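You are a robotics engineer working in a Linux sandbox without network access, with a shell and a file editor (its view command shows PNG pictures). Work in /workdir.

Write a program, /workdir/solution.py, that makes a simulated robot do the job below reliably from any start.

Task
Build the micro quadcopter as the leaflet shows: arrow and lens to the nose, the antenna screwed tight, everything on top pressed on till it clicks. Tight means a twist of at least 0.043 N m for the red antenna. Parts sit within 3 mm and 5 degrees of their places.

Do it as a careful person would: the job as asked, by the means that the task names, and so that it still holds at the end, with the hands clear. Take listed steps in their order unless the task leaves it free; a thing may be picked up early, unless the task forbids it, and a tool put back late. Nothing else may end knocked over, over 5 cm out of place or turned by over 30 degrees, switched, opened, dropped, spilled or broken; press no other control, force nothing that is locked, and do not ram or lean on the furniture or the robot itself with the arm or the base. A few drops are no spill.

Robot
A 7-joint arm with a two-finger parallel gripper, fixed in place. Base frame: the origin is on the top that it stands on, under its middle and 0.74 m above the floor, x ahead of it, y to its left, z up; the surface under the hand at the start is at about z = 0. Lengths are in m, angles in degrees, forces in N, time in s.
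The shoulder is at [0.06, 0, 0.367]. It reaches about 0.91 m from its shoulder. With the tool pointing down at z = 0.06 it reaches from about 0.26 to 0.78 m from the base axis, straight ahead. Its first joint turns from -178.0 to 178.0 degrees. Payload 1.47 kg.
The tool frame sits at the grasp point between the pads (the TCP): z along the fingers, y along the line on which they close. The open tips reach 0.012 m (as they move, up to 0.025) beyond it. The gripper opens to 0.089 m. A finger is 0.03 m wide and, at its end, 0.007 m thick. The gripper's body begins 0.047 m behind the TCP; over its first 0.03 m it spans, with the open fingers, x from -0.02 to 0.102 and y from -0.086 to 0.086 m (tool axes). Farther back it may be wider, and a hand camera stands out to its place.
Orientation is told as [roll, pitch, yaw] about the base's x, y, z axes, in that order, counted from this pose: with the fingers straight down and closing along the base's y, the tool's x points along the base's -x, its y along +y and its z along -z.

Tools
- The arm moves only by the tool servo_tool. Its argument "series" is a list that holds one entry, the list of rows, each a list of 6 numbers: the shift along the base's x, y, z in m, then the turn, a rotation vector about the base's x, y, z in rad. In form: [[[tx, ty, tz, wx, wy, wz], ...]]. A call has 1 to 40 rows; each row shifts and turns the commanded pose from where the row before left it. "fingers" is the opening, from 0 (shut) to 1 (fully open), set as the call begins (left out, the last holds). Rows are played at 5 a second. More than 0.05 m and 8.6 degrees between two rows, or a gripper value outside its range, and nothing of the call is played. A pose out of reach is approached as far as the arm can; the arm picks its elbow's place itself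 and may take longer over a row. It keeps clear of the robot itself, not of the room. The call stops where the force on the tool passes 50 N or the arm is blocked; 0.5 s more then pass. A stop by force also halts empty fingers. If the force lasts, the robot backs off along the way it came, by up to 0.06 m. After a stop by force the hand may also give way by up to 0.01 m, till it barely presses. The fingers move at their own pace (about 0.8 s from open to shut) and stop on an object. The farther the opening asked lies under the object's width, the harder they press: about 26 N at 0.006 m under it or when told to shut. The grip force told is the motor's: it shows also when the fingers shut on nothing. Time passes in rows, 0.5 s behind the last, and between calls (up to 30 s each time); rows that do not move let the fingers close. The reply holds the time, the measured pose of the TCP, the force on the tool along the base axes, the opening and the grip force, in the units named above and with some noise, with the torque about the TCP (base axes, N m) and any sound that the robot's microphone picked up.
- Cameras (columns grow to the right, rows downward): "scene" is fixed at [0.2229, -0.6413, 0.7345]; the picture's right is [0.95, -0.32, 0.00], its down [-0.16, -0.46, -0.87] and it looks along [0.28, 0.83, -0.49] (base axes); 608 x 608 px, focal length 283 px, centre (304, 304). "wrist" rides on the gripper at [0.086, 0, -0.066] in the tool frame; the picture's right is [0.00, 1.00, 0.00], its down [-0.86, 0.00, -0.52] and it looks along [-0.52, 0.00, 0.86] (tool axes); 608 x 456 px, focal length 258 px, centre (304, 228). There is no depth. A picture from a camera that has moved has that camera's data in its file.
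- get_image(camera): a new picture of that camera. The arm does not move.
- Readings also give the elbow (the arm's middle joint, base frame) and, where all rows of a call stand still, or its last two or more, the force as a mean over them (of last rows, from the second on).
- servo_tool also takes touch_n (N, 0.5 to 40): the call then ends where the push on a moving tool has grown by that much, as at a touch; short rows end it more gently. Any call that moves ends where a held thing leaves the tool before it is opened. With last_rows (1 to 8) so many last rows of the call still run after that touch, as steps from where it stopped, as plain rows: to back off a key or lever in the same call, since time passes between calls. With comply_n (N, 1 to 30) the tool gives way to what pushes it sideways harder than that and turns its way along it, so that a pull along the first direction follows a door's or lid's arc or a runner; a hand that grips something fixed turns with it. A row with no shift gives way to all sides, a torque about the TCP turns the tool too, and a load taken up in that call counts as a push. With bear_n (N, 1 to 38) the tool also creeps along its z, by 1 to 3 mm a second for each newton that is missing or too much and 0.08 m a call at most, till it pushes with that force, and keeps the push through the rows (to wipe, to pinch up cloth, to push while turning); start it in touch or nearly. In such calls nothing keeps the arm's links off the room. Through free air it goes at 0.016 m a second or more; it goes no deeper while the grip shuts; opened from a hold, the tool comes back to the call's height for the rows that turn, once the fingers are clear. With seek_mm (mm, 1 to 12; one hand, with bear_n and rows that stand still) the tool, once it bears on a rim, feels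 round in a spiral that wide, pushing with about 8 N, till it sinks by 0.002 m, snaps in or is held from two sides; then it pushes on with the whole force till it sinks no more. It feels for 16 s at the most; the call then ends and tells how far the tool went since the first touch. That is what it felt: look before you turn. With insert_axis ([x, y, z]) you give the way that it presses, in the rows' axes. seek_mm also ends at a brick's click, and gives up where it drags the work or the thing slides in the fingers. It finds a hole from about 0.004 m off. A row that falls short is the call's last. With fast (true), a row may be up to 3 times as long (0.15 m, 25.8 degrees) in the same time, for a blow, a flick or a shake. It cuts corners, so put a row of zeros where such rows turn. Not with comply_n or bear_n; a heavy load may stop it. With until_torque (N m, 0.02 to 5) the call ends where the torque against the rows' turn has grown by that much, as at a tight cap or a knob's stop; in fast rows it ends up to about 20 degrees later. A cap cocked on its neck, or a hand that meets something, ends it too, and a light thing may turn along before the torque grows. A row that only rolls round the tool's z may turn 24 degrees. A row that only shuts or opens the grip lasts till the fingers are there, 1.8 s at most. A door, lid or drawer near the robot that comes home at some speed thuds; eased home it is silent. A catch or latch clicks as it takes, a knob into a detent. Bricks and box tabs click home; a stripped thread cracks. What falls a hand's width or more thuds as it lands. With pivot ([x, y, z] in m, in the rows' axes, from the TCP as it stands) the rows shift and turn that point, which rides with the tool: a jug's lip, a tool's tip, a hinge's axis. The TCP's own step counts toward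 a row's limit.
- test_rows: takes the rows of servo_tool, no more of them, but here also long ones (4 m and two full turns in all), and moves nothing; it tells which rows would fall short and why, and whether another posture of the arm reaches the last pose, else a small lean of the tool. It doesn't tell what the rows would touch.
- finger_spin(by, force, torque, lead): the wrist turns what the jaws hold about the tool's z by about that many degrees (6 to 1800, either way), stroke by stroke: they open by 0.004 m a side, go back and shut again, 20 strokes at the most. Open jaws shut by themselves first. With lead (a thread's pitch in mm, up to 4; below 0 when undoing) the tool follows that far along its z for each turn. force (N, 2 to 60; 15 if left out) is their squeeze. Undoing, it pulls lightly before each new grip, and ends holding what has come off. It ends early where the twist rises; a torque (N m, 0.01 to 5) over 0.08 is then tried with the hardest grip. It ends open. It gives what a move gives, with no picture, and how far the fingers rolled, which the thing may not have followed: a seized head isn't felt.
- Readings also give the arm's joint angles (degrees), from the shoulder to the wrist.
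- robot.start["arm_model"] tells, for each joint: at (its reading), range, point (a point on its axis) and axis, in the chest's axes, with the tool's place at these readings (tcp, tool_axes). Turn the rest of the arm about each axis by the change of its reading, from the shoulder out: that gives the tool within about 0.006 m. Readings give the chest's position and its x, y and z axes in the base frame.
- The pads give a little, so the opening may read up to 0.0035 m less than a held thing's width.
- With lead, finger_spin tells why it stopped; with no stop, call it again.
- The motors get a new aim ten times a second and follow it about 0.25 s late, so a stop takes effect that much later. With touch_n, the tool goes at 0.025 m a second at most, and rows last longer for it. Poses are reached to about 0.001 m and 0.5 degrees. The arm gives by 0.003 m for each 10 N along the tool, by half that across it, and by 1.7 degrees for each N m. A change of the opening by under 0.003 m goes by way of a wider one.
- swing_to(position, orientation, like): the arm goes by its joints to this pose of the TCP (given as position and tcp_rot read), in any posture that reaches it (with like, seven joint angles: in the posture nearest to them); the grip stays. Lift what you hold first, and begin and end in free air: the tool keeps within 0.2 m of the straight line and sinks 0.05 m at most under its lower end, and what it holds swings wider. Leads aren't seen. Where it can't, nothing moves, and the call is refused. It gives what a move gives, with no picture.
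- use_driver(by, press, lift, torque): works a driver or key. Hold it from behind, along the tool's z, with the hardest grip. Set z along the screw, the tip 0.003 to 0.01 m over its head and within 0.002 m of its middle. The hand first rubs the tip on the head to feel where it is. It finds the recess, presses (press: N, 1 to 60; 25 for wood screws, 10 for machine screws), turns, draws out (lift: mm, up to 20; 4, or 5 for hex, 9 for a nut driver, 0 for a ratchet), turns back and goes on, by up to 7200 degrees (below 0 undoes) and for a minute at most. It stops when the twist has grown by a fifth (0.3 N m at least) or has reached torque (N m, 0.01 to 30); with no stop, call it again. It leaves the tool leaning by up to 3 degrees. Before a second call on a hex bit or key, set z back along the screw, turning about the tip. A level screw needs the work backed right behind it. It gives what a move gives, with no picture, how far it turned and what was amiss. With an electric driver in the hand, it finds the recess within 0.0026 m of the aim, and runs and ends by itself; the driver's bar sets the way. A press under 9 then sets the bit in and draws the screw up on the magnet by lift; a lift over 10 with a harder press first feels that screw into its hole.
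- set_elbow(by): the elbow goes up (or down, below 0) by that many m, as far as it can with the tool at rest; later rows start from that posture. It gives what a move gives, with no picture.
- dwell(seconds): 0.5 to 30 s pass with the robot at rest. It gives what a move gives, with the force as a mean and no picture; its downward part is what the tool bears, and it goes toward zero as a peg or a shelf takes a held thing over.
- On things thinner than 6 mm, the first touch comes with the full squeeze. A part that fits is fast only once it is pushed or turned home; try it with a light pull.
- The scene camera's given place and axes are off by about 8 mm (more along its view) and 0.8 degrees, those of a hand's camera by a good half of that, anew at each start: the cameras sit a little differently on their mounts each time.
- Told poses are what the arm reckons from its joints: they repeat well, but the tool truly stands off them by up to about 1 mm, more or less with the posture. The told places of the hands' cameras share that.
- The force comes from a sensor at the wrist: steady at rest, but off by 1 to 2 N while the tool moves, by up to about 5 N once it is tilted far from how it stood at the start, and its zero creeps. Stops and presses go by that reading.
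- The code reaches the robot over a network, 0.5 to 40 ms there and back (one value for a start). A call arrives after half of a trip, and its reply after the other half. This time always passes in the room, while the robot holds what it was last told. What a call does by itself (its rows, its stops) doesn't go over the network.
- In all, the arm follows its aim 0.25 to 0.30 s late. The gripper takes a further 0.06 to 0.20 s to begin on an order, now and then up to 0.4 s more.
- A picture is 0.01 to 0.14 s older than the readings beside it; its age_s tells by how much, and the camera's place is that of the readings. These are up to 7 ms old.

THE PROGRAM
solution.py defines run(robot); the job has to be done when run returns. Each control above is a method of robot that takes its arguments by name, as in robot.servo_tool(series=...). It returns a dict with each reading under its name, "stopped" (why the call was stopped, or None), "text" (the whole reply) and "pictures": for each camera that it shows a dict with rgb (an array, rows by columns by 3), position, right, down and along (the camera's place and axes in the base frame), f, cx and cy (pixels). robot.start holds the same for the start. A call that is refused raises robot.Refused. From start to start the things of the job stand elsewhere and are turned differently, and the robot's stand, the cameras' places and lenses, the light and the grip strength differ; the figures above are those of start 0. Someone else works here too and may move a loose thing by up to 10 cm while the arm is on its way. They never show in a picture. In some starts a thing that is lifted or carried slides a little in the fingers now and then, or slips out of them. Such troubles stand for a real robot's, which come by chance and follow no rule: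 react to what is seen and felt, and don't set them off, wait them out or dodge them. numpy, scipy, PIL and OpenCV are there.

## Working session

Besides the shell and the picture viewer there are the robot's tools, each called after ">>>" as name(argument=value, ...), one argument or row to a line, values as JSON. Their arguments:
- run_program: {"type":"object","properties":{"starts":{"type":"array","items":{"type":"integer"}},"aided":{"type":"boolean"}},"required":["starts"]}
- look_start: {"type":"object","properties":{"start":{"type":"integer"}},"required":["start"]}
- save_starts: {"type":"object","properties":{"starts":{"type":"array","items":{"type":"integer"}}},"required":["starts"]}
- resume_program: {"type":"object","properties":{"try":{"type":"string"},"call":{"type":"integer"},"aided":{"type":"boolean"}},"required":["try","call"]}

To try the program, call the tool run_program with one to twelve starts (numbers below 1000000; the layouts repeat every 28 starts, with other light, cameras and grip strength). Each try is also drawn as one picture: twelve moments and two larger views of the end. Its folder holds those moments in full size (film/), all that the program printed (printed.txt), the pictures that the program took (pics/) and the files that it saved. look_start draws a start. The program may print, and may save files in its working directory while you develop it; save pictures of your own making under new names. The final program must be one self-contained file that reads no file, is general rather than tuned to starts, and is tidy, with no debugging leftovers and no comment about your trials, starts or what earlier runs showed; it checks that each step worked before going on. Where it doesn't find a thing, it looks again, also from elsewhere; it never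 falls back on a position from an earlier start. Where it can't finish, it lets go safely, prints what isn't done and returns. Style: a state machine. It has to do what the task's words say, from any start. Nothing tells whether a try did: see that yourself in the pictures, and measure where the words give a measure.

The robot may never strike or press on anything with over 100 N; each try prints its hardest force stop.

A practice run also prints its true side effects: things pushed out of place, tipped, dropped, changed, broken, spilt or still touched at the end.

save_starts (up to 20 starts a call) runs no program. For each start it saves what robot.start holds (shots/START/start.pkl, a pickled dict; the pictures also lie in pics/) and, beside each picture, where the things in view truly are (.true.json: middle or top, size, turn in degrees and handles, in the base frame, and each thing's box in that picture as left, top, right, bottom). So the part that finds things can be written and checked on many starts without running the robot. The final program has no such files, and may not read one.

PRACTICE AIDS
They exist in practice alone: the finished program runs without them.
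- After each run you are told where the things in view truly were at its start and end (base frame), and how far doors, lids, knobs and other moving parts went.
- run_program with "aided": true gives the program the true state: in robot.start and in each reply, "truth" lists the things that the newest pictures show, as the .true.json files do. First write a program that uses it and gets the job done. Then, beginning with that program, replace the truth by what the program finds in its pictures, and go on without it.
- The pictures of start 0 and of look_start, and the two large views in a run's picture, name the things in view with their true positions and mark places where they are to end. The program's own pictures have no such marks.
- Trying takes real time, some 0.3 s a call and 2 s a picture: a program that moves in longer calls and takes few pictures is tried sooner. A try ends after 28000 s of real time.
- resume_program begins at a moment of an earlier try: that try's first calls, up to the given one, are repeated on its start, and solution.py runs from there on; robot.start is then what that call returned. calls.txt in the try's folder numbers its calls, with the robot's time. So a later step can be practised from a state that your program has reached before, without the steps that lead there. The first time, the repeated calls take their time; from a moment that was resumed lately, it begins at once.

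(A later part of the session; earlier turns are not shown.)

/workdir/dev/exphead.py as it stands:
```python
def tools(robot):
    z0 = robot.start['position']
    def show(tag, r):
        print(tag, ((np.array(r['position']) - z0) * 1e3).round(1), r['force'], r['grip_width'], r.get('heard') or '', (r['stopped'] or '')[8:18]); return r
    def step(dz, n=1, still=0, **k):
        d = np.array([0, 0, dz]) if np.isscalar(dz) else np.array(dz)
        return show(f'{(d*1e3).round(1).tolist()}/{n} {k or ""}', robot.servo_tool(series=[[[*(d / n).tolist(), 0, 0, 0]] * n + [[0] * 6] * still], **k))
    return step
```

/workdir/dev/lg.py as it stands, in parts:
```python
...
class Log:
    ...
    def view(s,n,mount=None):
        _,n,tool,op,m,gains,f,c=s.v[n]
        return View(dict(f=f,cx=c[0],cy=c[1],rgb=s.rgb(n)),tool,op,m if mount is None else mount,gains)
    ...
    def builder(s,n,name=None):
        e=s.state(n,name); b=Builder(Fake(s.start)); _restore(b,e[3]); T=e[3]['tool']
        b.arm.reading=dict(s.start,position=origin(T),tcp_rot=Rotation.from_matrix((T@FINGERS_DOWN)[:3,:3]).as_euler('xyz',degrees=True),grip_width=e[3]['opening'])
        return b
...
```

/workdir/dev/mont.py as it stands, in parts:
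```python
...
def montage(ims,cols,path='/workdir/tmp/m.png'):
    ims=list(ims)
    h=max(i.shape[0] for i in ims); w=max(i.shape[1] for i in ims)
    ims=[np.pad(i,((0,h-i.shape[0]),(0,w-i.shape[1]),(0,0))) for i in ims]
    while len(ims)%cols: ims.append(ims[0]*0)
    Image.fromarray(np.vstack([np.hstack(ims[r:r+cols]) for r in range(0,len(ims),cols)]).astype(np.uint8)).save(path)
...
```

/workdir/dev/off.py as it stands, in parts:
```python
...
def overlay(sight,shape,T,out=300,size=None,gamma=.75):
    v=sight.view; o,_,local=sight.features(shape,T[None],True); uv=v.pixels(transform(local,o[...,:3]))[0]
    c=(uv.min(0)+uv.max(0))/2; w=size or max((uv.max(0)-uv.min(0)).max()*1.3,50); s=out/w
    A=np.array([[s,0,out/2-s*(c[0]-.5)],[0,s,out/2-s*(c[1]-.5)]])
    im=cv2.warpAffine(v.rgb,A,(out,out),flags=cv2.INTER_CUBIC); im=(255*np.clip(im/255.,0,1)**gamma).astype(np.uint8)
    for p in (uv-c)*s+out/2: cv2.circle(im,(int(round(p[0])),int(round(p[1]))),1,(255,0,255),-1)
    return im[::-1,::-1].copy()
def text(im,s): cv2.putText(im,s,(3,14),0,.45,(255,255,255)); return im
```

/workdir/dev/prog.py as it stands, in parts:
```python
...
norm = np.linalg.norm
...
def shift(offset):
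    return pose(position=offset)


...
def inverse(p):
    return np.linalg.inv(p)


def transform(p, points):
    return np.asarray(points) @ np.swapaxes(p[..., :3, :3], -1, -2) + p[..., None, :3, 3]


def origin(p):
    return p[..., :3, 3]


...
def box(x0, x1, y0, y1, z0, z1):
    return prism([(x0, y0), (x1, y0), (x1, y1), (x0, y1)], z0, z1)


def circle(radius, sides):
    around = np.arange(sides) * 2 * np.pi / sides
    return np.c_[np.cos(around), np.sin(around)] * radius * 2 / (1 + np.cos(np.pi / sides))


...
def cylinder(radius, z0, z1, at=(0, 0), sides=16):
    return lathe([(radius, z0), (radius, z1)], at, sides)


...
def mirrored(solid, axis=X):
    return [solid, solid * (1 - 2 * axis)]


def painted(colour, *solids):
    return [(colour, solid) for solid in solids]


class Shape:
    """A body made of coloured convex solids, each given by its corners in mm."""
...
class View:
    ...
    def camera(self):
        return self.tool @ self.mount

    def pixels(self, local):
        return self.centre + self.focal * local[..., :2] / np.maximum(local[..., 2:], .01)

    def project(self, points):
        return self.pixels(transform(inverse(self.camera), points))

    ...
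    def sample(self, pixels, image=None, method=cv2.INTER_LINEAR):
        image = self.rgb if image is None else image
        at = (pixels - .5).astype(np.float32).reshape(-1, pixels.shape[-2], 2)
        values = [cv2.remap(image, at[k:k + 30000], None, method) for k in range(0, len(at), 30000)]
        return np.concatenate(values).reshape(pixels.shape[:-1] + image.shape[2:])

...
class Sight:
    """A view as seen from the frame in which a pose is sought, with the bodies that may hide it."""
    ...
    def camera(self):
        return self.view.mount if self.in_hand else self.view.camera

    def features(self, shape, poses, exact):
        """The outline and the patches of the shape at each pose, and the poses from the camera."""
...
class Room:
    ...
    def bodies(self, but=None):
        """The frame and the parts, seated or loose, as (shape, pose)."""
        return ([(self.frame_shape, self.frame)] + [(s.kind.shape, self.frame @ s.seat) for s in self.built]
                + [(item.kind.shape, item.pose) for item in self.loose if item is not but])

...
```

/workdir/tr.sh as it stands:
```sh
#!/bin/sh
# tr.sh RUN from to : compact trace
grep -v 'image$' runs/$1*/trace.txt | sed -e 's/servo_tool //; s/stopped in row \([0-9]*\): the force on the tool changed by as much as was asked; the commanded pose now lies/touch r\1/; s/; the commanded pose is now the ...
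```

>>> resume_program(
  try="015_start6",
  call=121,
)

```text
start 6: the program ran to its end; ended at 222 s after 31 calls; force stops 0; side effects: mq battery is still touched; picture: runs/018_start6/film.png
truly, at the start (base frame, m): green flight controller middle [0.62, 0.108, 0.007], turned -58.0 degrees; blue camera middle [0.607, 0.177, 0.028], turned 46.0 degrees; yellow cover middle [0.756, 0.108, 0.013], turned -141.0 degrees; slim purple battery middle [0.518, 0.141, 0.028], turned -135.0 degrees; red antenna middle [0.397, 0.167, 0.048], turned -134.0 degrees; white duct middle [0.235, 0.205, 0.029], turned 0.0 degrees; white duct middle [0.593, 0.367, 0.029], turned 155.0 degrees; white duct middle [0.345, 0.086, 0.011], turned -43.0 degrees; white duct middle [0.314, 0.347, 0.029], turned 28.0 degrees; orange propeller middle [0.428, 0.083, 0.007], turned 132.0 degrees; orange propeller middle [0.826, 0.296, 0.007], turned 90.0 degrees; green propeller middle [0.687, 0.191, 0.025], turned 159.0 degrees; green propeller middle [0.462, 0.368, 0.025], turned -166.0 degrees; carbon frame middle [0.475, 0.28, 0.042], turned 0.0 degrees; blue jig board middle [0.475, 0.28, 0.017], turned 0.0 degrees; quadcopter leaflet middle [0.49, 0.538, 0.133], turned -1.0 degrees
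truly, at the end (base frame, m): green flight controller middle [0.476, 0.28, 0.044], turned 0.0 degrees; blue camera middle [0.475, 0.229, 0.047], turned -1.0 degrees; yellow cover middle [0.476, 0.281, 0.05], turned 0.0 degrees; slim purple battery middle [0.476, 0.281, 0.066], turned 1.0 degrees; red antenna middle [0.397, 0.167, 0.048], turned -134.0 degrees; white duct middle [0.235, 0.205, 0.029], turned 0.0 degrees; white duct middle [0.593, 0.367, 0.029], turned 155.0 degrees; white duct middle [0.345, 0.086, 0.011], turned -43.0 degrees; white duct middle [0.314, 0.347, 0.029], turned 28.0 degrees; orange propeller middle [0.428, 0.083, 0.007], turned 132.0 degrees; orange propeller middle [0.826, 0.296, 0.007], turned 90.0 degrees; green propeller middle [0.687, 0.191, 0.025], turned 159.0 degrees; green propeller middle [0.462, 0.368, 0.025], turned -166.0 degrees; carbon frame middle [0.475, 0.28, 0.042], turned 0.0 degrees; blue jig board middle [0.475, 0.28, 0.017], turned 0.0 degrees; quadcopter leaflet middle [0.49, 0.538, 0.133], turned -1.0 degrees
[0.0, 0.0, -5.0]/3 {'touch_n': 2} [ 0.5 -0.1 -4.6] [-0.1, -0.5, -0.1] 0.0168  
[0.0, 0.0, -0.3]/1  [ 0.5  0.1 -4.6] [-0.2, -0.4, -0.5] 0.0168  
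[0.0, 0.0, -0.3]/1  [ 0.5  0.1 -4.6] [-0.3, -0.3, -0.8] 0.0168  
[0.0, 0.0, -0.3]/1  [ 0.4 -0.1 -5.8] [0.0, 0.1, -0.6] 0.0168  
[0.0, 0.0, -0.3]/1  [ 0.4 -0.1 -5.8] [0.1, -0.2, -0.7] 0.0168  
[0.0, 0.0, -0.3]/1  [ 0.4 -0.1 -5.8] [-0.1, 0.0, -0.8] 0.0168  
[0.0, 0.0, -0.3]/1  [ 0.5  0.  -5.9] [-0.1, -0.3, 0.5] 0.0168  
[0.0, 0.0, -0.3]/1  [ 0.6  0.  -6.2] [-0.5, -0.4, 2.0] 0.0168  
[0.0, 0.0, -0.3]/1  [ 0.5  0.  -6.9] [-0.7, -1.2, 0.6] 0.0168 snap 
[0.0, 0.0, -0.3]/1  [ 0.5  0.1 -6.9] [-0.8, -1.2, 0.4] 0.0168  
[0.0, 0.0, -0.3]/1  [ 0.5  0.1 -6.9] [-1.5, -1.7, 2.4] 0.0168  
[0.0, 0.0, -0.3]/1  [ 0.5  0.  -7. ] [-1.1, -1.4, 2.5] 0.0168  
[0.0, 0.0, -0.3]/1  [ 0.5  0.  -7. ] [-1.2, -1.4, 2.6] 0.0168  
[0.0, 0.0, -0.3]/1  [ 0.5  0.  -7. ] [-1.1, -1.5, 2.5] 0.0168  
[0.0, 0.0, -0.3]/1  [ 0.5  0.  -7. ] [-2.0, -2.0, 5.2] 0.0168  
[0.0, 0.0, -0.3]/1  [ 0.5  0.  -7. ] [-1.9, -2.0, 5.1] 0.0168  
[0.0, 0.0, -0.3]/1  [ 0.5  0.  -7. ] [-2.0, -2.0, 5.0] 0.0168  
[0.0, 0.0, -0.3]/1  [ 0.5  0.  -7. ] [-3.1, -3.0, 7.3] 0.0168  
[0.0, 0.0, -0.3]/1  [ 0.6  0.  -7. ] [-2.8, -2.8, 7.2] 0.0168  
[0.0, 0.0, -0.3]/1  [ 0.6  0.  -7. ] [-3.1, -3.0, 7.3] 0.0168  
[0.0, 0.0, -0.3]/1  [ 0.6  0.  -7. ] [-3.0, -3.0, 7.7] 0.0168  
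[0.0, 0.0, -0.3]/1  [ 0.9  0.4 -7.2] [-2.8, -2.9, 8.5] 0.0168 pop 
[0.0, 0.0, -0.3]/1  [ 0.9  0.4 -7.2] [-2.8, -2.7, 8.4] 0.0168  
[0.0, 0.0, -0.3]/1  [ 0.9  0.4 -7.2] [-2.7, -2.8, 8.3] 0.0168  
[0.0, 0.0, -0.3]/1  [ 1.   0.4 -7.2] [-3.5, -3.4, 9.5] 0.0168  
[0.0, 0.0, -0.3]/1  [ 0.9  0.2 -7.1] [-4.4, -4.1, 11.8] 0.0168  
[0.0, 0.0, -0.3]/1  [ 0.9  0.2 -7.1] [-4.4, -4.3, 11.6] 0.0168  
[0.0, 0.0, -0.3]/1  [ 0.9  0.3 -7.1] [-4.4, -4.3, 11.5] 0.0168  
[0.0, 0.0, -0.3]/1  [ 1.   0.3 -7.1] [-5.6, -4.9, 14.3] 0.0168  
[0.0, 0.0, -0.3]/1  [ 1.   0.3 -7.1] [-5.4, -4.9, 14.2] 0.0168  
[0.0, 0.0, -0.3]/1  [ 1.   0.3 -7.1] [-5.4, -4.6, 14.1] 0.0168
```

```bash
cd /workdir && grep -c pop runs/015_start*/trace.txt; cat > dev/e.py <<'EOF'
def run(robot):
    step = tools(robot)
    r = step(-.016, 11, touch_n=10)
    step(0, 1, fingers=.6)
    step(-.0213, 4, touch_n=3)
    step(0, 1, fingers=0)
    for k in range(8):
        r = step(-.0007, 1, 2)
        if r.get('heard') or r['force'][2] > 12: break
    if not r.get('heard'):
        step(.012, 4)
        robot.get_image(camera='wrist')
        step(-.005, 4, touch_n=2)
        for k in range(14):
            r = step(-.0007, 1, 2)
            if r.get('heard') or r['force'][2] > 12: break
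    robot.get_image(camera='wrist')
EOF
cat dev/prog.py dev/exphead.py dev/e.py > solution.py
```

```text
runs/015_start1/trace.txt:0
runs/015_start10/trace.txt:1
runs/015_start13/trace.txt:1
runs/015_start16/trace.txt:1
runs/015_start21/trace.txt:0
runs/015_start27/trace.txt:0
runs/015_start6/trace.txt:1
runs/015_start8/trace.txt:1
```

>>> resume_program(
  try="015_start6",
  call=121,
)

```text
start 6: the program ran to its end; ended at 221 s after 30 calls; force stops 0; side effects: mq cover is still touched; picture: runs/019_start6/film.png
truly, at the start (base frame, m): green flight controller middle [0.62, 0.108, 0.007], turned -58.0 degrees; blue camera middle [0.607, 0.177, 0.028], turned 46.0 degrees; yellow cover middle [0.756, 0.108, 0.013], turned -141.0 degrees; slim purple battery middle [0.518, 0.141, 0.028], turned -135.0 degrees; red antenna middle [0.397, 0.167, 0.048], turned -134.0 degrees; white duct middle [0.235, 0.205, 0.029], turned 0.0 degrees; white duct middle [0.593, 0.367, 0.029], turned 155.0 degrees; white duct middle [0.345, 0.086, 0.011], turned -43.0 degrees; white duct middle [0.314, 0.347, 0.029], turned 28.0 degrees; orange propeller middle [0.428, 0.083, 0.007], turned 132.0 degrees; orange propeller middle [0.826, 0.296, 0.007], turned 90.0 degrees; green propeller middle [0.687, 0.191, 0.025], turned 159.0 degrees; green propeller middle [0.462, 0.368, 0.025], turned -166.0 degrees; carbon frame middle [0.475, 0.28, 0.042], turned 0.0 degrees; blue jig board middle [0.475, 0.28, 0.017], turned 0.0 degrees; quadcopter leaflet middle [0.49, 0.538, 0.133], turned -1.0 degrees
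truly, at the end (base frame, m): green flight controller middle [0.476, 0.28, 0.044], turned 0.0 degrees; blue camera middle [0.475, 0.229, 0.047], turned -1.0 degrees; yellow cover middle [0.476, 0.28, 0.05], turned 0.0 degrees; slim purple battery middle [0.476, 0.28, 0.066], turned 1.0 degrees; red antenna middle [0.397, 0.167, 0.048], turned -134.0 degrees; white duct middle [0.235, 0.205, 0.029], turned 0.0 degrees; white duct middle [0.593, 0.367, 0.029], turned 155.0 degrees; white duct middle [0.345, 0.086, 0.011], turned -43.0 degrees; white duct middle [0.314, 0.347, 0.029], turned 28.0 degrees; orange propeller middle [0.428, 0.083, 0.007], turned 132.0 degrees; orange propeller middle [0.826, 0.296, 0.007], turned 90.0 degrees; green propeller middle [0.687, 0.191, 0.025], turned 159.0 degrees; green propeller middle [0.462, 0.368, 0.025], turned -166.0 degrees; carbon frame middle [0.476, 0.28, 0.042], turned 0.0 degrees; blue jig board middle [0.475, 0.28, 0.017], turned 0.0 degrees; quadcopter leaflet middle [0.49, 0.538, 0.133], turned -1.0 degrees
[0.0, 0.0, -16.0]/11 {'touch_n': 10} [ 0.7  0.2 -7. ] [-0.3, -0.3, 0.5] 0.0168 snap, pop in row 9: 
[0.0, 0.0, 0.0]/1 {'fingers': 0.6} [ 0.7  0.2 -7. ] [-0.1, -0.2, 0.0] 0.0532  
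[0.0, 0.0, -21.3]/4 {'touch_n': 3} [  0.9   0.6 -28.4] [-0.1, -0.3, 0.1] 0.0532  
[0.0, 0.0, 0.0]/1 {'fingers': 0} [  0.4   0.1 -28.5] [-0.5, -0.3, -0.2] 0.0384 snap 
[0.0, 0.0, -0.7]/1  [  0.4   0.1 -28.5] [-1.3, -0.8, 2.4] 0.0384  
[0.0, 0.0, -0.7]/1  [  0.4   0.1 -28.5] [-1.3, -0.7, 2.4] 0.0384  
[0.0, 0.0, -0.7]/1  [  0.4   0.1 -28.5] [-2.3, -1.3, 4.6] 0.0384  
[0.0, 0.0, -0.7]/1  [  0.5   0.2 -28.5] [-3.1, -2.6, 7.0] 0.0384  
[0.0, 0.0, -0.7]/1  [  0.5   0.2 -28.5] [-3.1, -2.3, 7.0] 0.0384  
[0.0, 0.0, -0.7]/1  [  0.5   0.2 -28.5] [-3.8, -3.0, 9.5] 0.0384  
[0.0, 0.0, -0.7]/1  [  0.5   0.2 -28.5] [-4.7, -3.8, 11.7] 0.0384  
[0.0, 0.0, -0.7]/1  [  0.5   0.2 -28.5] [-4.9, -3.8, 11.6] 0.0384  
[0.0, 0.0, 12.0]/4  [  0.4  -0.2 -22.8] [0.1, 0.0, -1.3] 0.0384  
[0.0, 0.0, -5.0]/4 {'touch_n': 2} [  0.6  -0.1 -24.9] [-0.3, -0.6, -0.9] 0.0384  in row 4: 
[0.0, 0.0, -0.7]/1  [  0.6  -0.2 -25.2] [-0.1, -0.3, -1.1] 0.0384  
[0.0, 0.0, -0.7]/1  [  0.6  -0.1 -26.1] [-0.2, -0.6, -0.9] 0.0384  
[0.0, 0.0, -0.7]/1  [  0.5  -0.1 -26.5] [0.2, -0.2, -1.2] 0.0384  
[0.0, 0.0, -0.7]/1  [  0.4  -0.2 -28.1] [0.1, -0.4, -1.2] 0.0384  
[0.0, 0.0, -0.7]/1  [  0.4  -0.2 -28.1] [0.2, -0.5, -1.2] 0.0384  
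[0.0, 0.0, -0.7]/1  [  0.4  -0.1 -28.6] [-0.4, -0.5, 1.4] 0.0384  
[0.0, 0.0, -0.7]/1  [  0.4  -0.1 -28.6] [-0.6, -0.6, 2.9] 0.0384  
[0.0, 0.0, -0.7]/1  [  0.5  -0.1 -28.6] [-1.6, -1.5, 4.8] 0.0384  
[0.0, 0.0, -0.7]/1  [  0.5  -0.1 -28.6] [-1.6, -1.4, 5.1] 0.0384  
[0.0, 0.0, -0.7]/1  [  0.5  -0.1 -28.6] [-2.4, -2.2, 7.3] 0.0384  
[0.0, 0.0, -0.7]/1  [  0.6   0.  -28.6] [-3.4, -2.7, 9.5] 0.0384  
[0.0, 0.0, -0.7]/1  [  0.6   0.  -28.6] [-3.3, -2.8, 9.8] 0.0384  
[0.0, 0.0, -0.7]/1  [  0.6   0.1 -28.6] [-4.4, -3.4, 12.0] 0.0384  
[0.0, 0.0, -0.7]/1  [  0.6   0.1 -28.6] [-5.3, -4.2, 14.2] 0.0384
```

```bash
cd /workdir && for s in 1 6 8 10 13 16 21 27; do echo "--- $s"; grep -E '!!|STOP.*(passed|blocked|50)' runs/015_start$s/trace.txt | cut -c1-150 | uniq -c | head -20; tail -2 runs/015_start$s/printed.txt; done
```

```text
--- 1
      1   !! inspect: the duct is not where it was seen
The quadcopter is built.
clock 675.2 calls 378 cpu 56 rss 299
--- 6
      1   !! grip: the duct has been moved
      1   !! inspect: the duct is not where it was seen
      1   !! measure_hold: the orange propeller is not in the fingers as it should be
      1   !! grip: the orange propeller is not in the fingers as it should be
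      1   !! measure_hold: the orange propeller is not in the fingers as it should be
      1   !! grip: the fingers missed the green propeller
The quadcopter is built.
clock 722.7 calls 443 cpu 58 rss 299
--- 8
      4   !! grip: the fingers missed the flight controller
      1   !! grip: no clear way
      1   !! grip: the fingers missed the orange propeller
The quadcopter is built.
clock 991.7 calls 631 cpu 60 rss 300
--- 10
      1   !! grip: the duct has been moved
The quadcopter is built.
clock 767.5 calls 450 cpu 46 rss 302
--- 13
      1   !! grip: the duct has been moved
      1   !! inspect: the duct is not where it was seen
The quadcopter is built.
clock 711.1 calls 400 cpu 61 rss 299
--- 16
      2   !! grip: the fingers missed the flight controller
The quadcopter is built.
clock 682.2 calls 386 cpu 43 rss 298
--- 21
      8   !! inspect: no clear way
Not done: orange propeller, green propeller, green propeller, orange propeller.
clock 653.9 calls 811 cpu 82 rss 297
--- 27
      1   !! inspect: the duct is not where it was seen
      1   !! set_down: the antenna slipped out of the fingers
      1   !! grip: the duct has been moved
      3   !! inspect: the duct is not where it was seen
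      1   #425 t=767.9 servo_tool 1 {'fingers': 0.0} p=[0.6835, 0.2649, 0.0365] rot=[0.0, 0.4, 176.8] F=[0.1, -0.2, 0.9] w=0.0 g=21.6 STOP stopped in row 1: t
      1   !! grip: the fingers missed the green propeller
The quadcopter is built.
clock 871.8 calls 501 cpu 81 rss 299
```

```bash
cd /workdir && ./tr.sh 015_start8 28 104 170 | grep -v '^     '
```

```text
== choose #28 t=35.5 tries=0 built=0 
== inspect #28 t=35.5 tries=0 built=0 flight controller (508.3,32.5,18.0) tilt 0.0 yaw -156.7 score 0.55
  #30 t=52.4 15 {fingers: 1.0} p=[0.5145,0.0292,0.1164] rot=[0.0,0.2,149.9] F=[0.3,0.5,-0.2] w=0.0888 g=0.1
  #33 t=57.2 20 {fingers: 1.0} p=[0.4769,0.0374,0.1108] rot=[18.9,6.4,-104.0] F=[0.5,0.5,-0.4] w=0.0888 g=0.1
== grip #34 t=57.2 tries=0 built=0 flight controller (508.0,32.1,18.0) tilt 0.0 yaw -156.0 score 0.62
  grip_for 0.2s direct=True w=32.6 open=48.6 lean=0 slant=0 heading=-70 at=[-0.  0. 26.]
  #35 t=59.3 1 {fingers: 0.547} p=[0.477,0.0373,0.1109] rot=[18.9,6.4,-104.0] F=[0.6,0.4,0.0] w=0.0489 g=0.0
  #37 t=65.0 25 p=[0.5082,0.0327,0.084] rot=[0.2,0.2,114.0] F=[0.0,-0.2,-0.3] w=0.0489 g=0.0
  confirm True (508.1,32.2,18.0) tilt 0.0 yaw -156.1
  #40 t=67.8 9 {touch_n: 4} p=[0.5086,0.0325,0.0487] rot=[0.2,0.2,114.0] F=[0.3,-0.2,0.8] w=0.0489 g=0.1 STOP touch r9 on the rows line,as far along as the tool got
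  #41 t=68.5 1 {fingers: 0.547} p=[0.5077,0.0329,0.0491] rot=[0.2,0.2,114.0] F=[0.3,-0.1,0.5] w=0.0489 g=0.2
  #42 t=69.9 4 p=[0.5066,0.0323,0.0837] rot=[-0.1,-0.2,114.0] F=[-0.2,0.2,0.2] w=0.0489 g=0.0
  !! grip: the fingers missed the flight controller
== choose #42 t=69.9 tries=1 built=0 flight controller (508.1,32.2,18.0) tilt 0.0 yaw -156.1 score 0.62
== inspect #42 t=69.9 tries=1 built=0 flight controller (508.1,32.2,18.0) tilt 0.0 yaw -156.1 score 0.62
  #44 t=72.4 9 {fingers: 1.0} p=[0.5152,0.0291,0.1158] rot=[-0.1,-0.2,149.8] F=[-0.2,-0.1,0.1] w=0.0888 g=0.0
  #47 t=77.2 20 {fingers: 1.0} p=[0.478,0.0368,0.1108] rot=[18.8,6.3,-103.9] F=[0.6,0.0,-0.2] w=0.0888 g=0.1
== grip #48 t=77.2 tries=1 built=0 flight controller (508.2,32.0,18.0) tilt 0.0 yaw -156.0 score 0.61
  grip_for 0.2s direct=True w=32.6 open=48.6 lean=0 slant=0 heading=110 at=[-0. -0. 26.]
  #49 t=79.1 1 {fingers: 0.547} p=[0.478,0.0368,0.1112] rot=[18.8,6.3,-103.9] F=[0.6,0.2,-0.4] w=0.0489 g=0.0
  #51 t=82.2 12 p=[0.5079,0.0319,0.0842] rot=[0.0,0.0,-66.1] F=[-0.2,0.3,-0.1] w=0.0489 g=0.0
  confirm True (508.3,31.9,18.0) tilt 0.0 yaw -155.9
  #54 t=84.9 9 {touch_n: 4} p=[0.508,0.0317,0.0491] rot=[0.0,0.0,-66.1] F=[-0.7,0.2,1.0] w=0.0491 g=0.2 STOP touch r9 on the rows line,as far along as the tool got
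  #55 t=85.7 1 {fingers: 0.547} p=[0.5079,0.0316,0.0492] rot=[0.0,0.0,-66.1] F=[-0.7,0.5,1.0] w=0.0489 g=0.2
  #56 t=87.1 4 p=[0.5081,0.0316,0.0837] rot=[0.1,0.0,-66.1] F=[0.1,0.0,0.2] w=0.0489 g=0.2
  !! grip: the fingers missed the flight controller
== choose #56 t=87.1 tries=2 built=0 flight controller (508.3,31.9,18.0) tilt 0.0 yaw -155.9 score 0.61
== inspect #56 t=87.1 tries=2 built=0 flight controller (508.3,31.9,18.0) tilt 0.0 yaw -155.9 score 0.61
  #58 t=90.8 15 {fingers: 1.0} p=[0.515,0.0354,0.1159] rot=[-0.4,0.1,-149.9] F=[0.0,0.2,0.1] w=0.0888 g=0.0
  #61 t=95.5 20 {fingers: 1.0} p=[0.4808,0.0227,0.1115] rot=[-19.9,3.7,104.5] F=[0.7,0.3,0.6] w=0.0888 g=0.1
== grip #62 t=95.5 tries=2 built=0 flight controller (508.4,31.9,18.8) tilt 0.6 yaw -156.3 score 0.65
  grip_for 0.8s direct=True w=32.6 open=48.6 lean=1 slant=0 heading=-70 at=[-0.  0. 26.]
  #63 t=98.0 1 {fingers: 0.547} p=[0.4801,0.0226,0.1118] rot=[-19.8,3.7,104.6] F=[0.6,0.3,-0.1] w=0.0489 g=0.1
  #65 t=100.3 8 p=[0.5083,0.032,0.0844] rot=[0.4,0.4,113.9] F=[-0.3,0.2,0.6] w=0.0489 g=0.1
  confirm True (508.4,32.3,18.0) tilt 0.0 yaw -156.5
  #68 t=103.1 9 {touch_n: 4} p=[0.5093,0.0319,0.0487] rot=[0.1,0.1,113.4] F=[0.1,0.1,0.5] w=0.0489 g=0.1 STOP touch r9 on the rows line,as far along as the tool got
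  #69 t=103.8 1 {fingers: 0.547} p=[0.5092,0.0319,0.0488] rot=[0.0,0.1,113.4] F=[0.4,-0.2,0.6] w=0.0489 g=0.1
  #70 t=105.2 4 p=[0.508,0.0322,0.0838] rot=[0.0,0.1,113.4] F=[-0.2,-0.4,0.2] w=0.0489 g=0.1
  !! grip: the fingers missed the flight controller
== choose #70 t=105.2 tries=3 built=0 flight controller (508.4,32.3,18.0) tilt 0.0 yaw -156.5 score 0.65
== inspect #70 t=105.2 tries=3 built=0 flight controller (508.4,32.3,18.0) tilt 0.0 yaw -156.5 score 0.65
  #72 t=107.7 9 {fingers: 1.0} p=[0.5146,0.0296,0.1161] rot=[0.0,0.1,150.0] F=[-0.2,0.1,0.2] w=0.0888 g=0.2
  #75 t=112.5 20 {fingers: 1.0} p=[0.4778,0.0379,0.1107] rot=[18.9,6.3,-103.9] F=[0.6,0.5,0.2] w=0.0888 g=0.3
  #78 t=119.1 28 {fingers: 1.0} p=[0.4601,0.0213,0.1019] rot=[-32.2,14.6,115.8] F=[0.8,0.0,0.3] w=0.0888 g=0.1
== grip #79 t=119.1 tries=3 built=0 flight controller (508.2,32.2,18.0) tilt 0.0 yaw -155.8 score 0.62
  grip_for 0.9s direct=True w=32.6 open=48.6 lean=0 slant=0 heading=110 at=[-0. -0. 26.]
  #80 t=122.0 1 {fingers: 0.547} p=[0.4601,0.0213,0.1016] rot=[-32.2,14.6,115.8] F=[1.1,0.3,0.2] w=0.0489 g=0.0
  #82 t=128.9 31 p=[0.5093,0.0313,0.0841] rot=[0.0,-0.2,-65.7] F=[0.0,0.1,-0.1] w=0.0489 g=0.1
  confirm True (508.3,32.0,18.0) tilt 0.0 yaw -155.8
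  #85 t=131.8 9 {touch_n: 4} p=[0.5101,0.0312,0.0489] rot=[-0.1,-0.2,-65.8] F=[0.1,-0.5,0.7] w=0.0489 g=0.1 STOP touch r9 on the rows line,as far along as the tool got
  #86 t=132.5 1 {fingers: 0.547} p=[0.5089,0.0315,0.0491] rot=[0.0,-0.2,-65.7] F=[0.4,-0.3,0.5] w=0.0489 g=0.0
  #87 t=134.1 4 p=[0.5066,0.0318,0.0841] rot=[0.0,-0.2,-65.7] F=[-0.1,0.1,0.0] w=0.0489 g=0.0
  !! grip: the fingers missed the flight controller
== choose #87 t=134.1 tries=4 built=0 flight controller (508.3,32.0,18.0) tilt 0.0 yaw -155.8 score 0.62
== inspect #87 t=134.1 tries=4 built=0 flight controller (508.3,32.0,18.0) tilt 0.0 yaw -155.8 score 0.62
  #89 t=137.8 15 {fingers: 1.0} p=[0.5144,0.0366,0.1162] rot=[-0.1,0.1,-149.9] F=[0.4,0.2,-0.2] w=0.0888 g=0.1
  #92 t=142.5 20 {fingers: 1.0} p=[0.4791,0.0219,0.1112] rot=[-19.4,3.8,104.3] F=[0.2,-0.1,0.3] w=0.0888 g=0.1
== grip #93 t=142.5 tries=4 built=0 flight controller (508.5,32.2,18.0) tilt 0.0 yaw -156.4 score 0.63
  grip_for 1.1s direct=True w=32.6 open=48.6 lean=10 slant=10 heading=19 at=[-17.5   0.   28.1]
  #94 t=145.4 1 {fingers: 0.547} p=[0.4788,0.0221,0.1116] rot=[-19.4,3.8,104.4] F=[0.7,0.3,0.3] w=0.0489 g=0.0
  #96 t=150.3 21 p=[0.5241,0.0385,0.0863] rot=[0.1,10.2,-156.5] F=[-0.3,0.4,0.3] w=0.0489 g=0.1
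  confirm True (508.3,32.1,18.0) tilt 0.0 yaw -156.4
  #99 t=152.9 9 {touch_n: 4} p=[0.5245,0.0386,0.0459] rot=[0.1,10.3,-156.5] F=[0.8,0.5,-0.1] w=0.0489 g=0.1
  #100 t=154.3 1 {fingers: 0.0} p=[0.5236,0.0388,0.0454] rot=[0.1,10.2,-156.1] F=[0.3,0.0,0.3] w=0.0327 g=28.0
  #101 t=155.9 5 p=[0.5241,0.0386,0.0859] rot=[-0.1,10.0,-156.2] F=[0.6,0.3,-0.3] w=0.0327 g=27.9
  hold moved 1.17 turned 0.9 score 0.53 part (508.1,31.3,59.4) tilt 0.6 yaw -155.6
== seat #102 t=155.9 tries=4 built=0 flight controller (508.3,32.1,18.0) tilt 0.0 yaw -156.4 score 0.63
  #104 t=161.5 24 p=[0.4495,-0.0555,0.0846] rot=[0.4,10.2,-45.6] F=[0.0,0.2,-0.4] w=0.0327 g=27.6
  hold moved 0.24 turned 1.1 score 0.58 part (461.8,-67.6,58.1) tilt 1.1 yaw -45.3
  frame (463.2,-66.9,26.0) tilt 0.0 yaw -44.9
```

```bash
cd /workdir && cat dev/off.py | head -40; cat dev/mont.py; cat > tmp/a1.py <<'EOF'
import sys; sys.path.insert(0,'/workdir/dev')
from lg import *
L=Log('015_start8'); b=L.builder(40)
ims=[]
for n in (31,34,38,79):
    v=L.view(n); ims.append(overlay(v,[(b.room.jig_shape,b.room.jig)]+b.room.bodies()))
montage(ims,2)
EOF
python tmp/a1.py
```

```text
import sys,time; sys.path.insert(0,'/workdir/dev')
from prog import *; from data import *; from mont import montage
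np.set_printoptions(precision=2,suppress=True,linewidth=160)
def tool_of(r): return pose(Rotation.from_euler('xyz',r['tcp_rot'],degrees=True).as_matrix(),r['position'])@FINGERS_DOWN
def cam_of(p): return pose(Rotation.from_matrix(np.array([p['right'],p['down'],p['along']]).T).as_matrix(),p['position'])
def told_mount(start): return inverse(tool_of(start))@cam_of(start['pictures']['wrist'])
def mkview(r,p,told,mount,gains=1):
    return View(p,pose(cam_of(p)[:3,:3]@told[:3,:3].T,r['position']),r['grip_width'],mount,gains)
def overlay(sight,shape,T,out=300,size=None,gamma=.75):
    v=sight.view; o,_,local=sight.features(shape,T[None],True); uv=v.pixels(transform(local,o[...,:3]))[0]
    c=(uv.min(0)+uv.max(0))/2; w=size or max((uv.max(0)-uv.min(0)).max()*1.3,50); s=out/w
    A=np.array([[s,0,out/2-s*(c[0]-.5)],[0,s,out/2-s*(c[1]-.5)]])
    im=cv2.warpAffine(v.rgb,A,(out,out),flags=cv2.INTER_CUBIC); im=(255*np.clip(im/255.,0,1)**gamma).astype(np.uint8)
    for p in (uv-c)*s+out/2: cv2.circle(im,(int(round(p[0])),int(round(p[1]))),1,(255,0,255),-1)
    return im[::-1,::-1].copy()
def text(im,s): cv2.putText(im,s,(3,14),0,.45,(255,255,255)); return im
import numpy as np, cv2
from PIL import Image
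def montage(ims,cols,path='/workdir/tmp/m.png'):
    ims=list(ims)
    h=max(i.shape[0] for i in ims); w=max(i.shape[1] for i in ims)
    ims=[np.pad(i,((0,h-i.shape[0]),(0,w-i.shape[1]),(0,0))) for i in ims]
    while len(ims)%cols: ims.append(ims[0]*0)
    Image.fromarray(np.vstack([np.hstack(ims[r:r+cols]) for r in range(0,len(ims),cols)]).astype(np.uint8)).save(path)
def proj(pic,X):
    d=np.asarray(X)-pic['position']; z=d@pic['along']
    return np.stack([pic['cx']+pic['f']*(d@pic['right'])/z,pic['cy']+pic['f']*(d@pic['down'])/z],-1)
def crop(im,uv,w,out=450,flip=False,gamma=1):
    s=out/w; M=np.array([[s,0,out/2-s*uv[0]],[0,s,out/2-s*uv[1]]])
    r=cv2.warpAffine(np.ascontiguousarray(im),M,(out,out),flags=cv2.INTER_CUBIC)
    if gamma!=1: r=(255*(r/255.)**gamma).astype(np.uint8)
    return r[::-1,::-1] if flip else r
def ortho(pic,c,size,out=900,yaw=0,gamma=0.6,step=0.01):
    g=(np.arange(out)-out/2)*size/out; X,Y=np.meshgrid(g,-g); a=np.radians(yaw)
    P=np.stack([c[0]+X*np.cos(a)-Y*np.sin(a),c[1]+X*np.sin(a)+Y*np.cos(a),X*0+c[2]],-1)
    uv=(proj(pic,P)-0.5).astype(np.float32)
    im=cv2.remap(np.ascontiguousarray(pic['rgb']),uv[...,0],uv[...,1],cv2.INTER_CUBIC)
    im=(255*(im/255.)**gamma).astype(np.uint8)
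    n=int(size/2/step)
    for i in range(-n,n+1):
        for j in range(-n,n+1):
            cv2.drawMarker(im,(int(out/2+i*step/size*out),int(out/2+j*step/size*out)),(0,255,255) if i and j else (255,0,255),cv2.MARKER_CROSS,7)
    return imTraceback (most recent call last):
  File "/workdir/tmp/a1.py", line 6, in <module>
    v=L.view(n); ims.append(overlay(v,[(b.room.jig_shape,b.room.jig)]+b.room.bodies()))
                            ~~~~~~~^^^^^^^^^^^^^^^^^^^^^^^^^^^^^^^^^^^^^^^^^^^^^^^^^^^
TypeError: overlay() missing 1 required positional argument: 'T'
```

```bash
cd /workdir && cat >> dev/lg.py <<'EOF'
def whole(v,bodies=(),scale=1,gamma=.75,label=None):
    im=cv2.resize((255*np.clip(v.rgb/255.,0,1)**gamma).astype(np.uint8),None,fx=scale,fy=scale,interpolation=cv2.INTER_CUBIC)
    for shape,T in bodies:
        o,_,local=Sight(v).features(shape,T[None],True); P=transform(local,o[...,:3])[0]
        for p in v.pixels(P[P[:,2]>.02])*scale: cv2.circle(im,(int(p[0]),int(p[1])),0,(255,0,255),-1)
    im=im[::-1,::-1].copy()
    return text(im,label) if label else im
def zoom(v,point,size=.12,out=400,bodies=(),gamma=.75,label=None):
    loc=transform(inverse(v.camera),np.array(point)[None])[0]; c=v.pixels(loc); w=size*v.focal/max(loc[2],.05); s=out/w
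    A=np.array([[s,0,out/2-s*(c[0]-.5)],[0,s,out/2-s*(c[1]-.5)]])
    im=cv2.warpAffine(v.rgb,A,(out,out),flags=cv2.INTER_CUBIC); im=(255*np.clip(im/255.,0,1)**gamma).astype(np.uint8)
    for shape,T in bodies:
        o,_,local=Sight(v).features(shape,T[None],True); P=transform(local,o[...,:3])[0]
        for p in (v.pixels(P[P[:,2]>.02])-c)*s+out/2: cv2.circle(im,(int(round(p[0])),int(round(p[1]))),1,(255,0,255),-1)
    im=im[::-1,::-1].copy()
    return text(im,label) if label else im
EOF
cat > tmp/a1.py <<'EOF'
import sys; sys.path.insert(0,'/workdir/dev')
from lg import *
L=Log('015_start8'); b=L.builder(40)
ims=[]
for n in (31,34,38,79):
    v=L.view(n); ims.append(whole(v,[(b.room.jig_shape,b.room.jig)],label=str(n)))
montage(ims,2)
EOF
python tmp/a1.py
```

```text
(no output)
```

View /workdir/tmp/m.png

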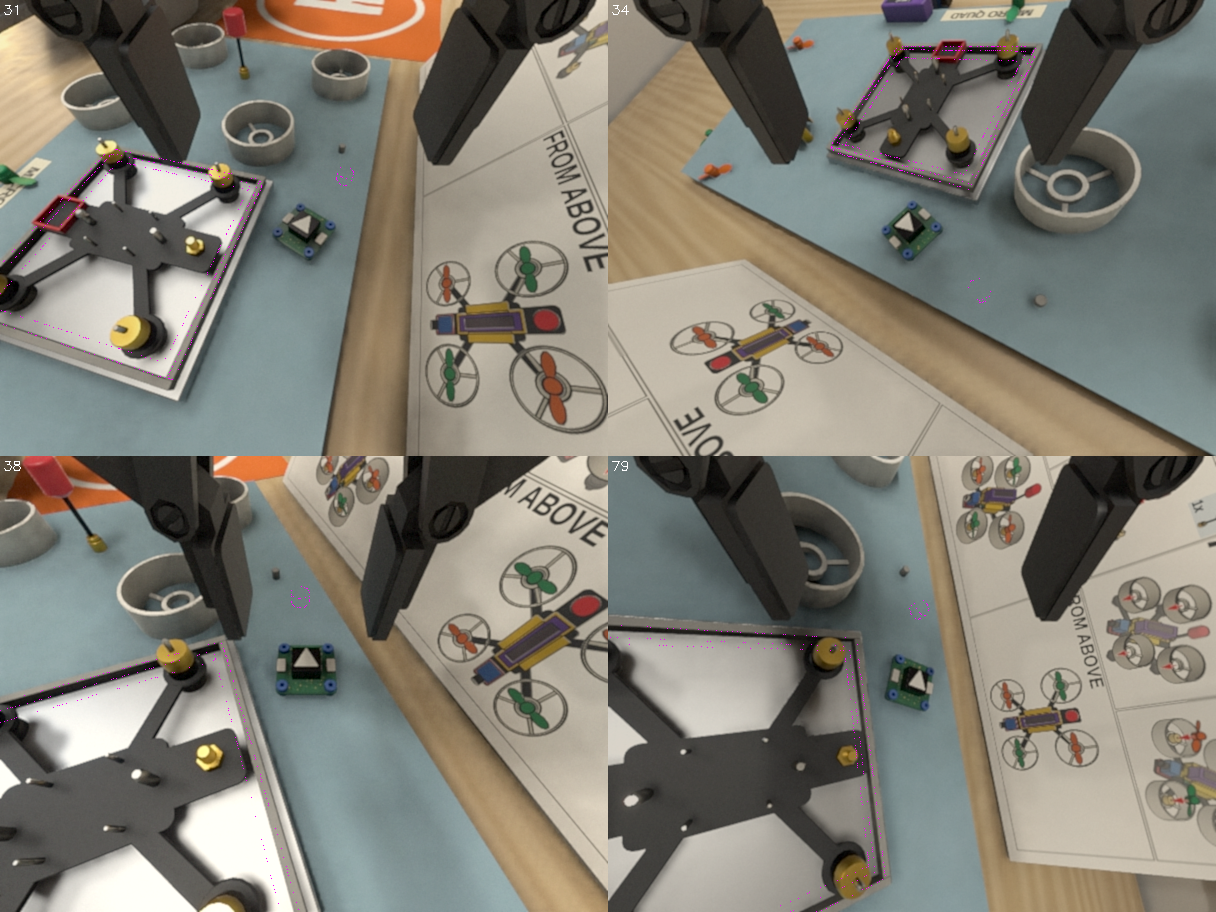

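```bash
cd /workdir && cat >> dev/lg.py <<'EOF'
def flat(v,T,cx,cy,size,z=0,out=600,step=.01,gamma=.75):
    g=(np.arange(out)-out/2+.5)*size/out; Xg,Yg=np.meshgrid(g+cx,cy-g)
    P=transform(T,np.stack([Xg,Yg,Xg*0+z],-1)); im=v.sample(v.project(P),method=cv2.INTER_CUBIC)
    im=(255*np.clip(im/255.,0,1)**gamma).astype(np.uint8).copy()
    for x in np.arange(np.ceil((cx-size/2)/step),np.floor((cx+size/2)/step)+1)*step:
        for y in np.arange(np.ceil((cy-size/2)/step),np.floor((cy+size/2)/step)+1)*step:
            cv2.drawMarker(im,(int((x-cx)/size*out+out/2),int((cy-y)/size*out+out/2)),(255,0,255) if round(x/step)%5 or round(y/step)%5 else (0,255,0),cv2.MARKER_CROSS,3)
    return im
EOF
cat > tmp/a1.py <<'EOF'
import sys; sys.path.insert(0,'/workdir/dev')
from lg import *
ims=[]
for s in (1,6,8,10,13,16):
    L=Log(f'015_start{s}'); b=L.builder(40)
    n=list(L.v)[1]
    v=L.view(n,b.arm.mount); ims.append(text(flat(v,b.room.jig,0,0.01,.32,-.0,out=500),str(s)))
montage(ims,3)
EOF
python tmp/a1.py
```

```text
(no output)
```

View /workdir/tmp/m.png

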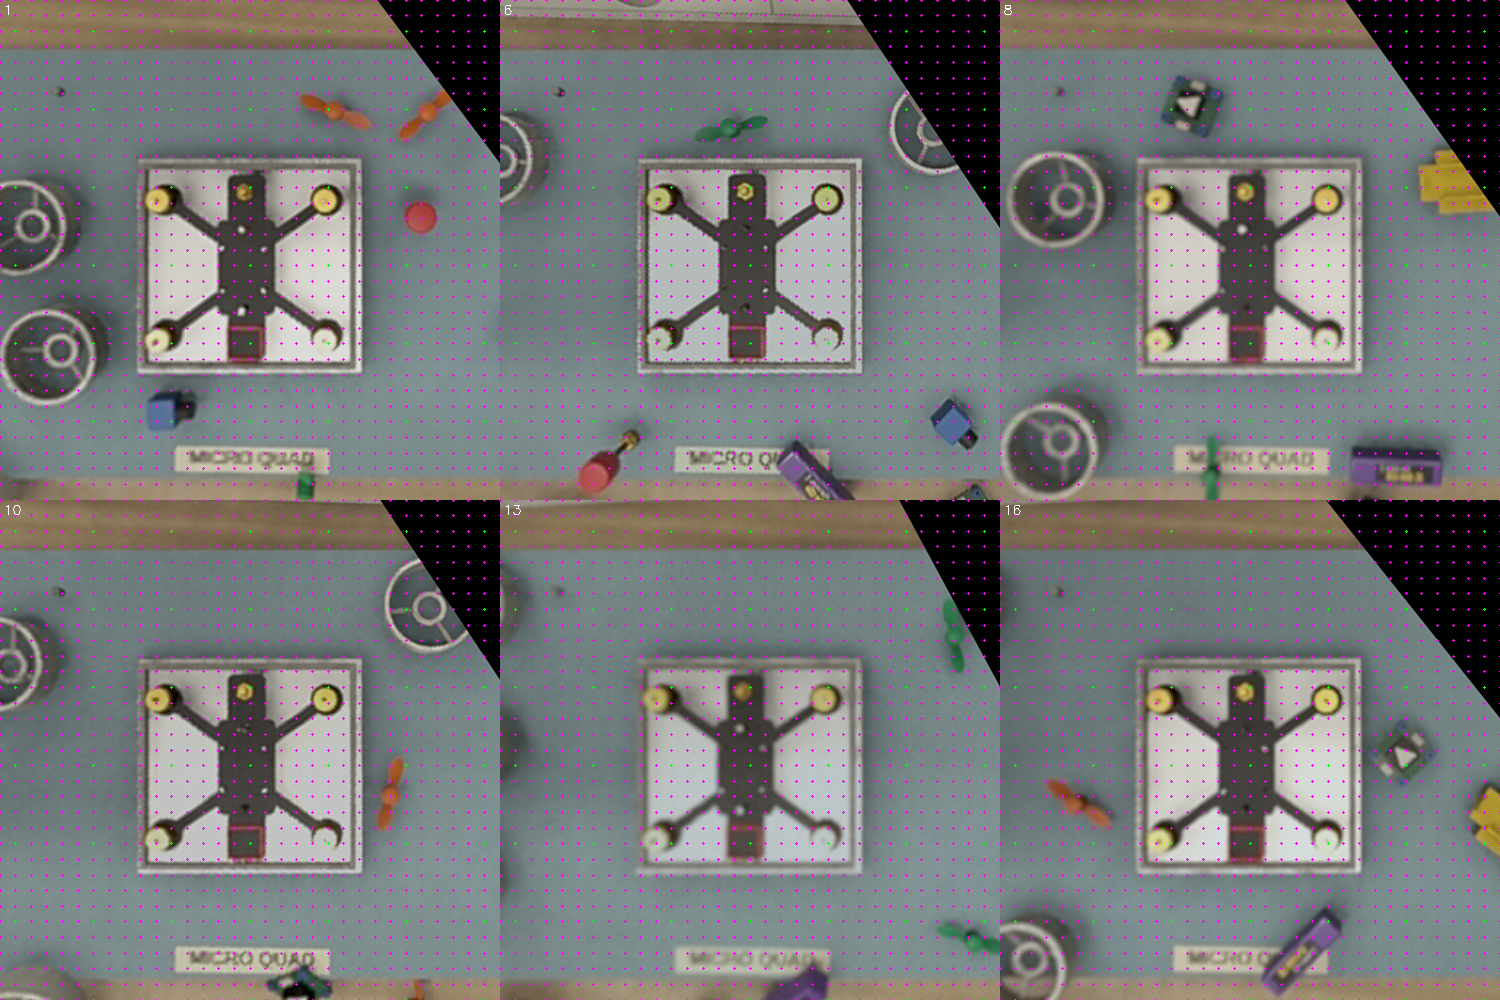

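```bash
cd /workdir && cat > tmp/a1.py <<'EOF'
import sys; sys.path.insert(0,'/workdir/dev')
from lg import *
L=Log('015_start8'); b=L.builder(40)
J=Shape(painted('black', box(-72,72,-69,69,-8,0), *mirrored(box(63, 67, -64, 64, 0, 8)), cylinder(3, -8, -3, (-120, 120)), *mirrored(box(-67, 67, 60, 64, 0, 8), Y)))
ims=[]
for n in (31,34,38,79):
    v=L.view(n)
    ims.append(zoom(v,origin(b.room.jig@shift((-.06,.06,0))),.06,380,[(J,b.room.jig)]))
    ims.append(zoom(v,origin(b.room.jig@shift((.06,.06,0))),.06,380,[(J,b.room.jig)]))
    ims.append(zoom(v,origin(b.room.jig@shift((-.12,.12,0))),.06,380,[(J,b.room.jig)]))
montage([ims[i] for i in (0,3,6,9,1,4,7,10,2,5,8,11)],4)
EOF
python tmp/a1.py
```

```text
(no output)
```

View /workdir/tmp/m.png

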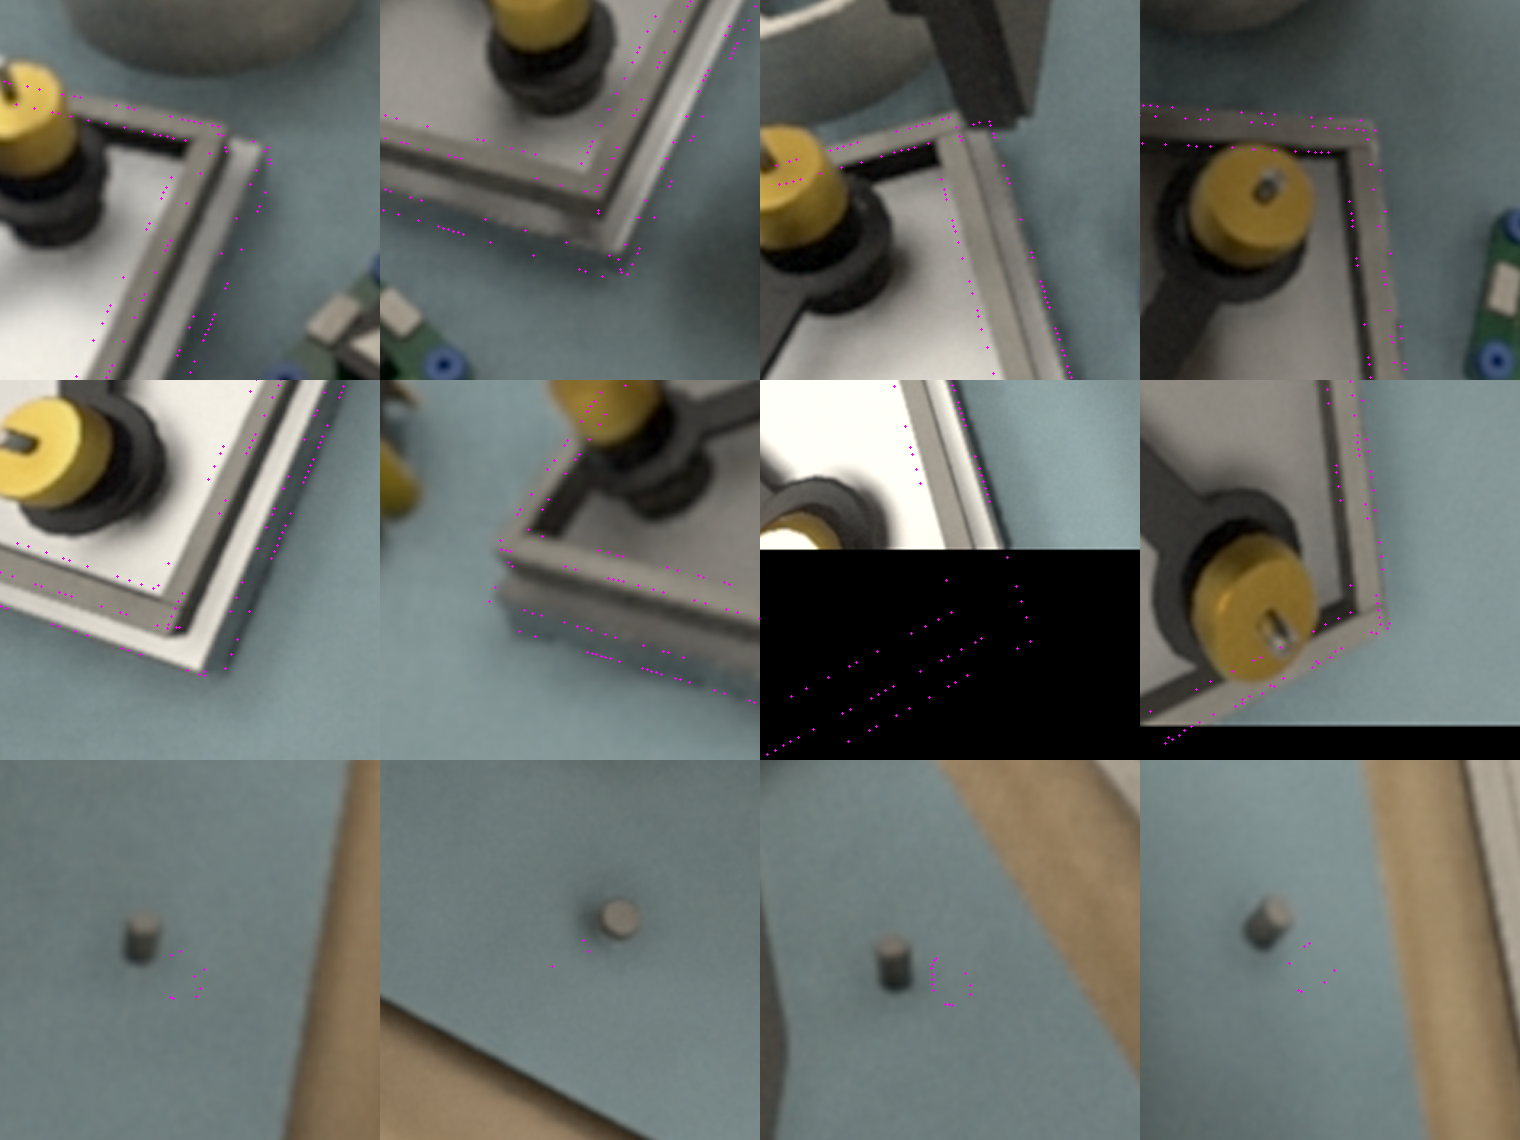

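```bash
cd /workdir && cat > tmp/a1.py <<'EOF'
import sys; sys.path.insert(0,'/workdir/dev')
from lg import *
ims=[]
for s in (1,10):
    L=Log(f'015_start{s}'); b=L.builder(40)
    vs=[L.view(n,b.arm.mount) for n in list(L.v)[1:10]]
    g=(np.arange(1400)-700+.5)*.0005; h=(np.arange(700)-350+.5)*.0005; Xg,Yg=np.meshgrid(g,-h)
    P=transform(b.room.jig,np.stack([Xg,Yg,Xg*0-.008],-1))
    best=np.zeros(Xg.shape); im=np.zeros(Xg.shape+(3,))
    for v in vs:
        px=v.project(P); w=v.sample(px,v.free)*(v.camera[2,3]/norm(P-origin(v.camera),axis=-1))
        k=w>best; im[k]=v.sample(px)[k]; best[k]=w[k]
    im=(255*np.clip(im/255.,0,1)**.75).astype(np.uint8)
    cv2.rectangle(im,(700-580,350-280),(700+580,350+280),(255,0,255))
    ims.append(im)
montage(ims,1)
EOF
python tmp/a1.py
```

```text
(no output)
```

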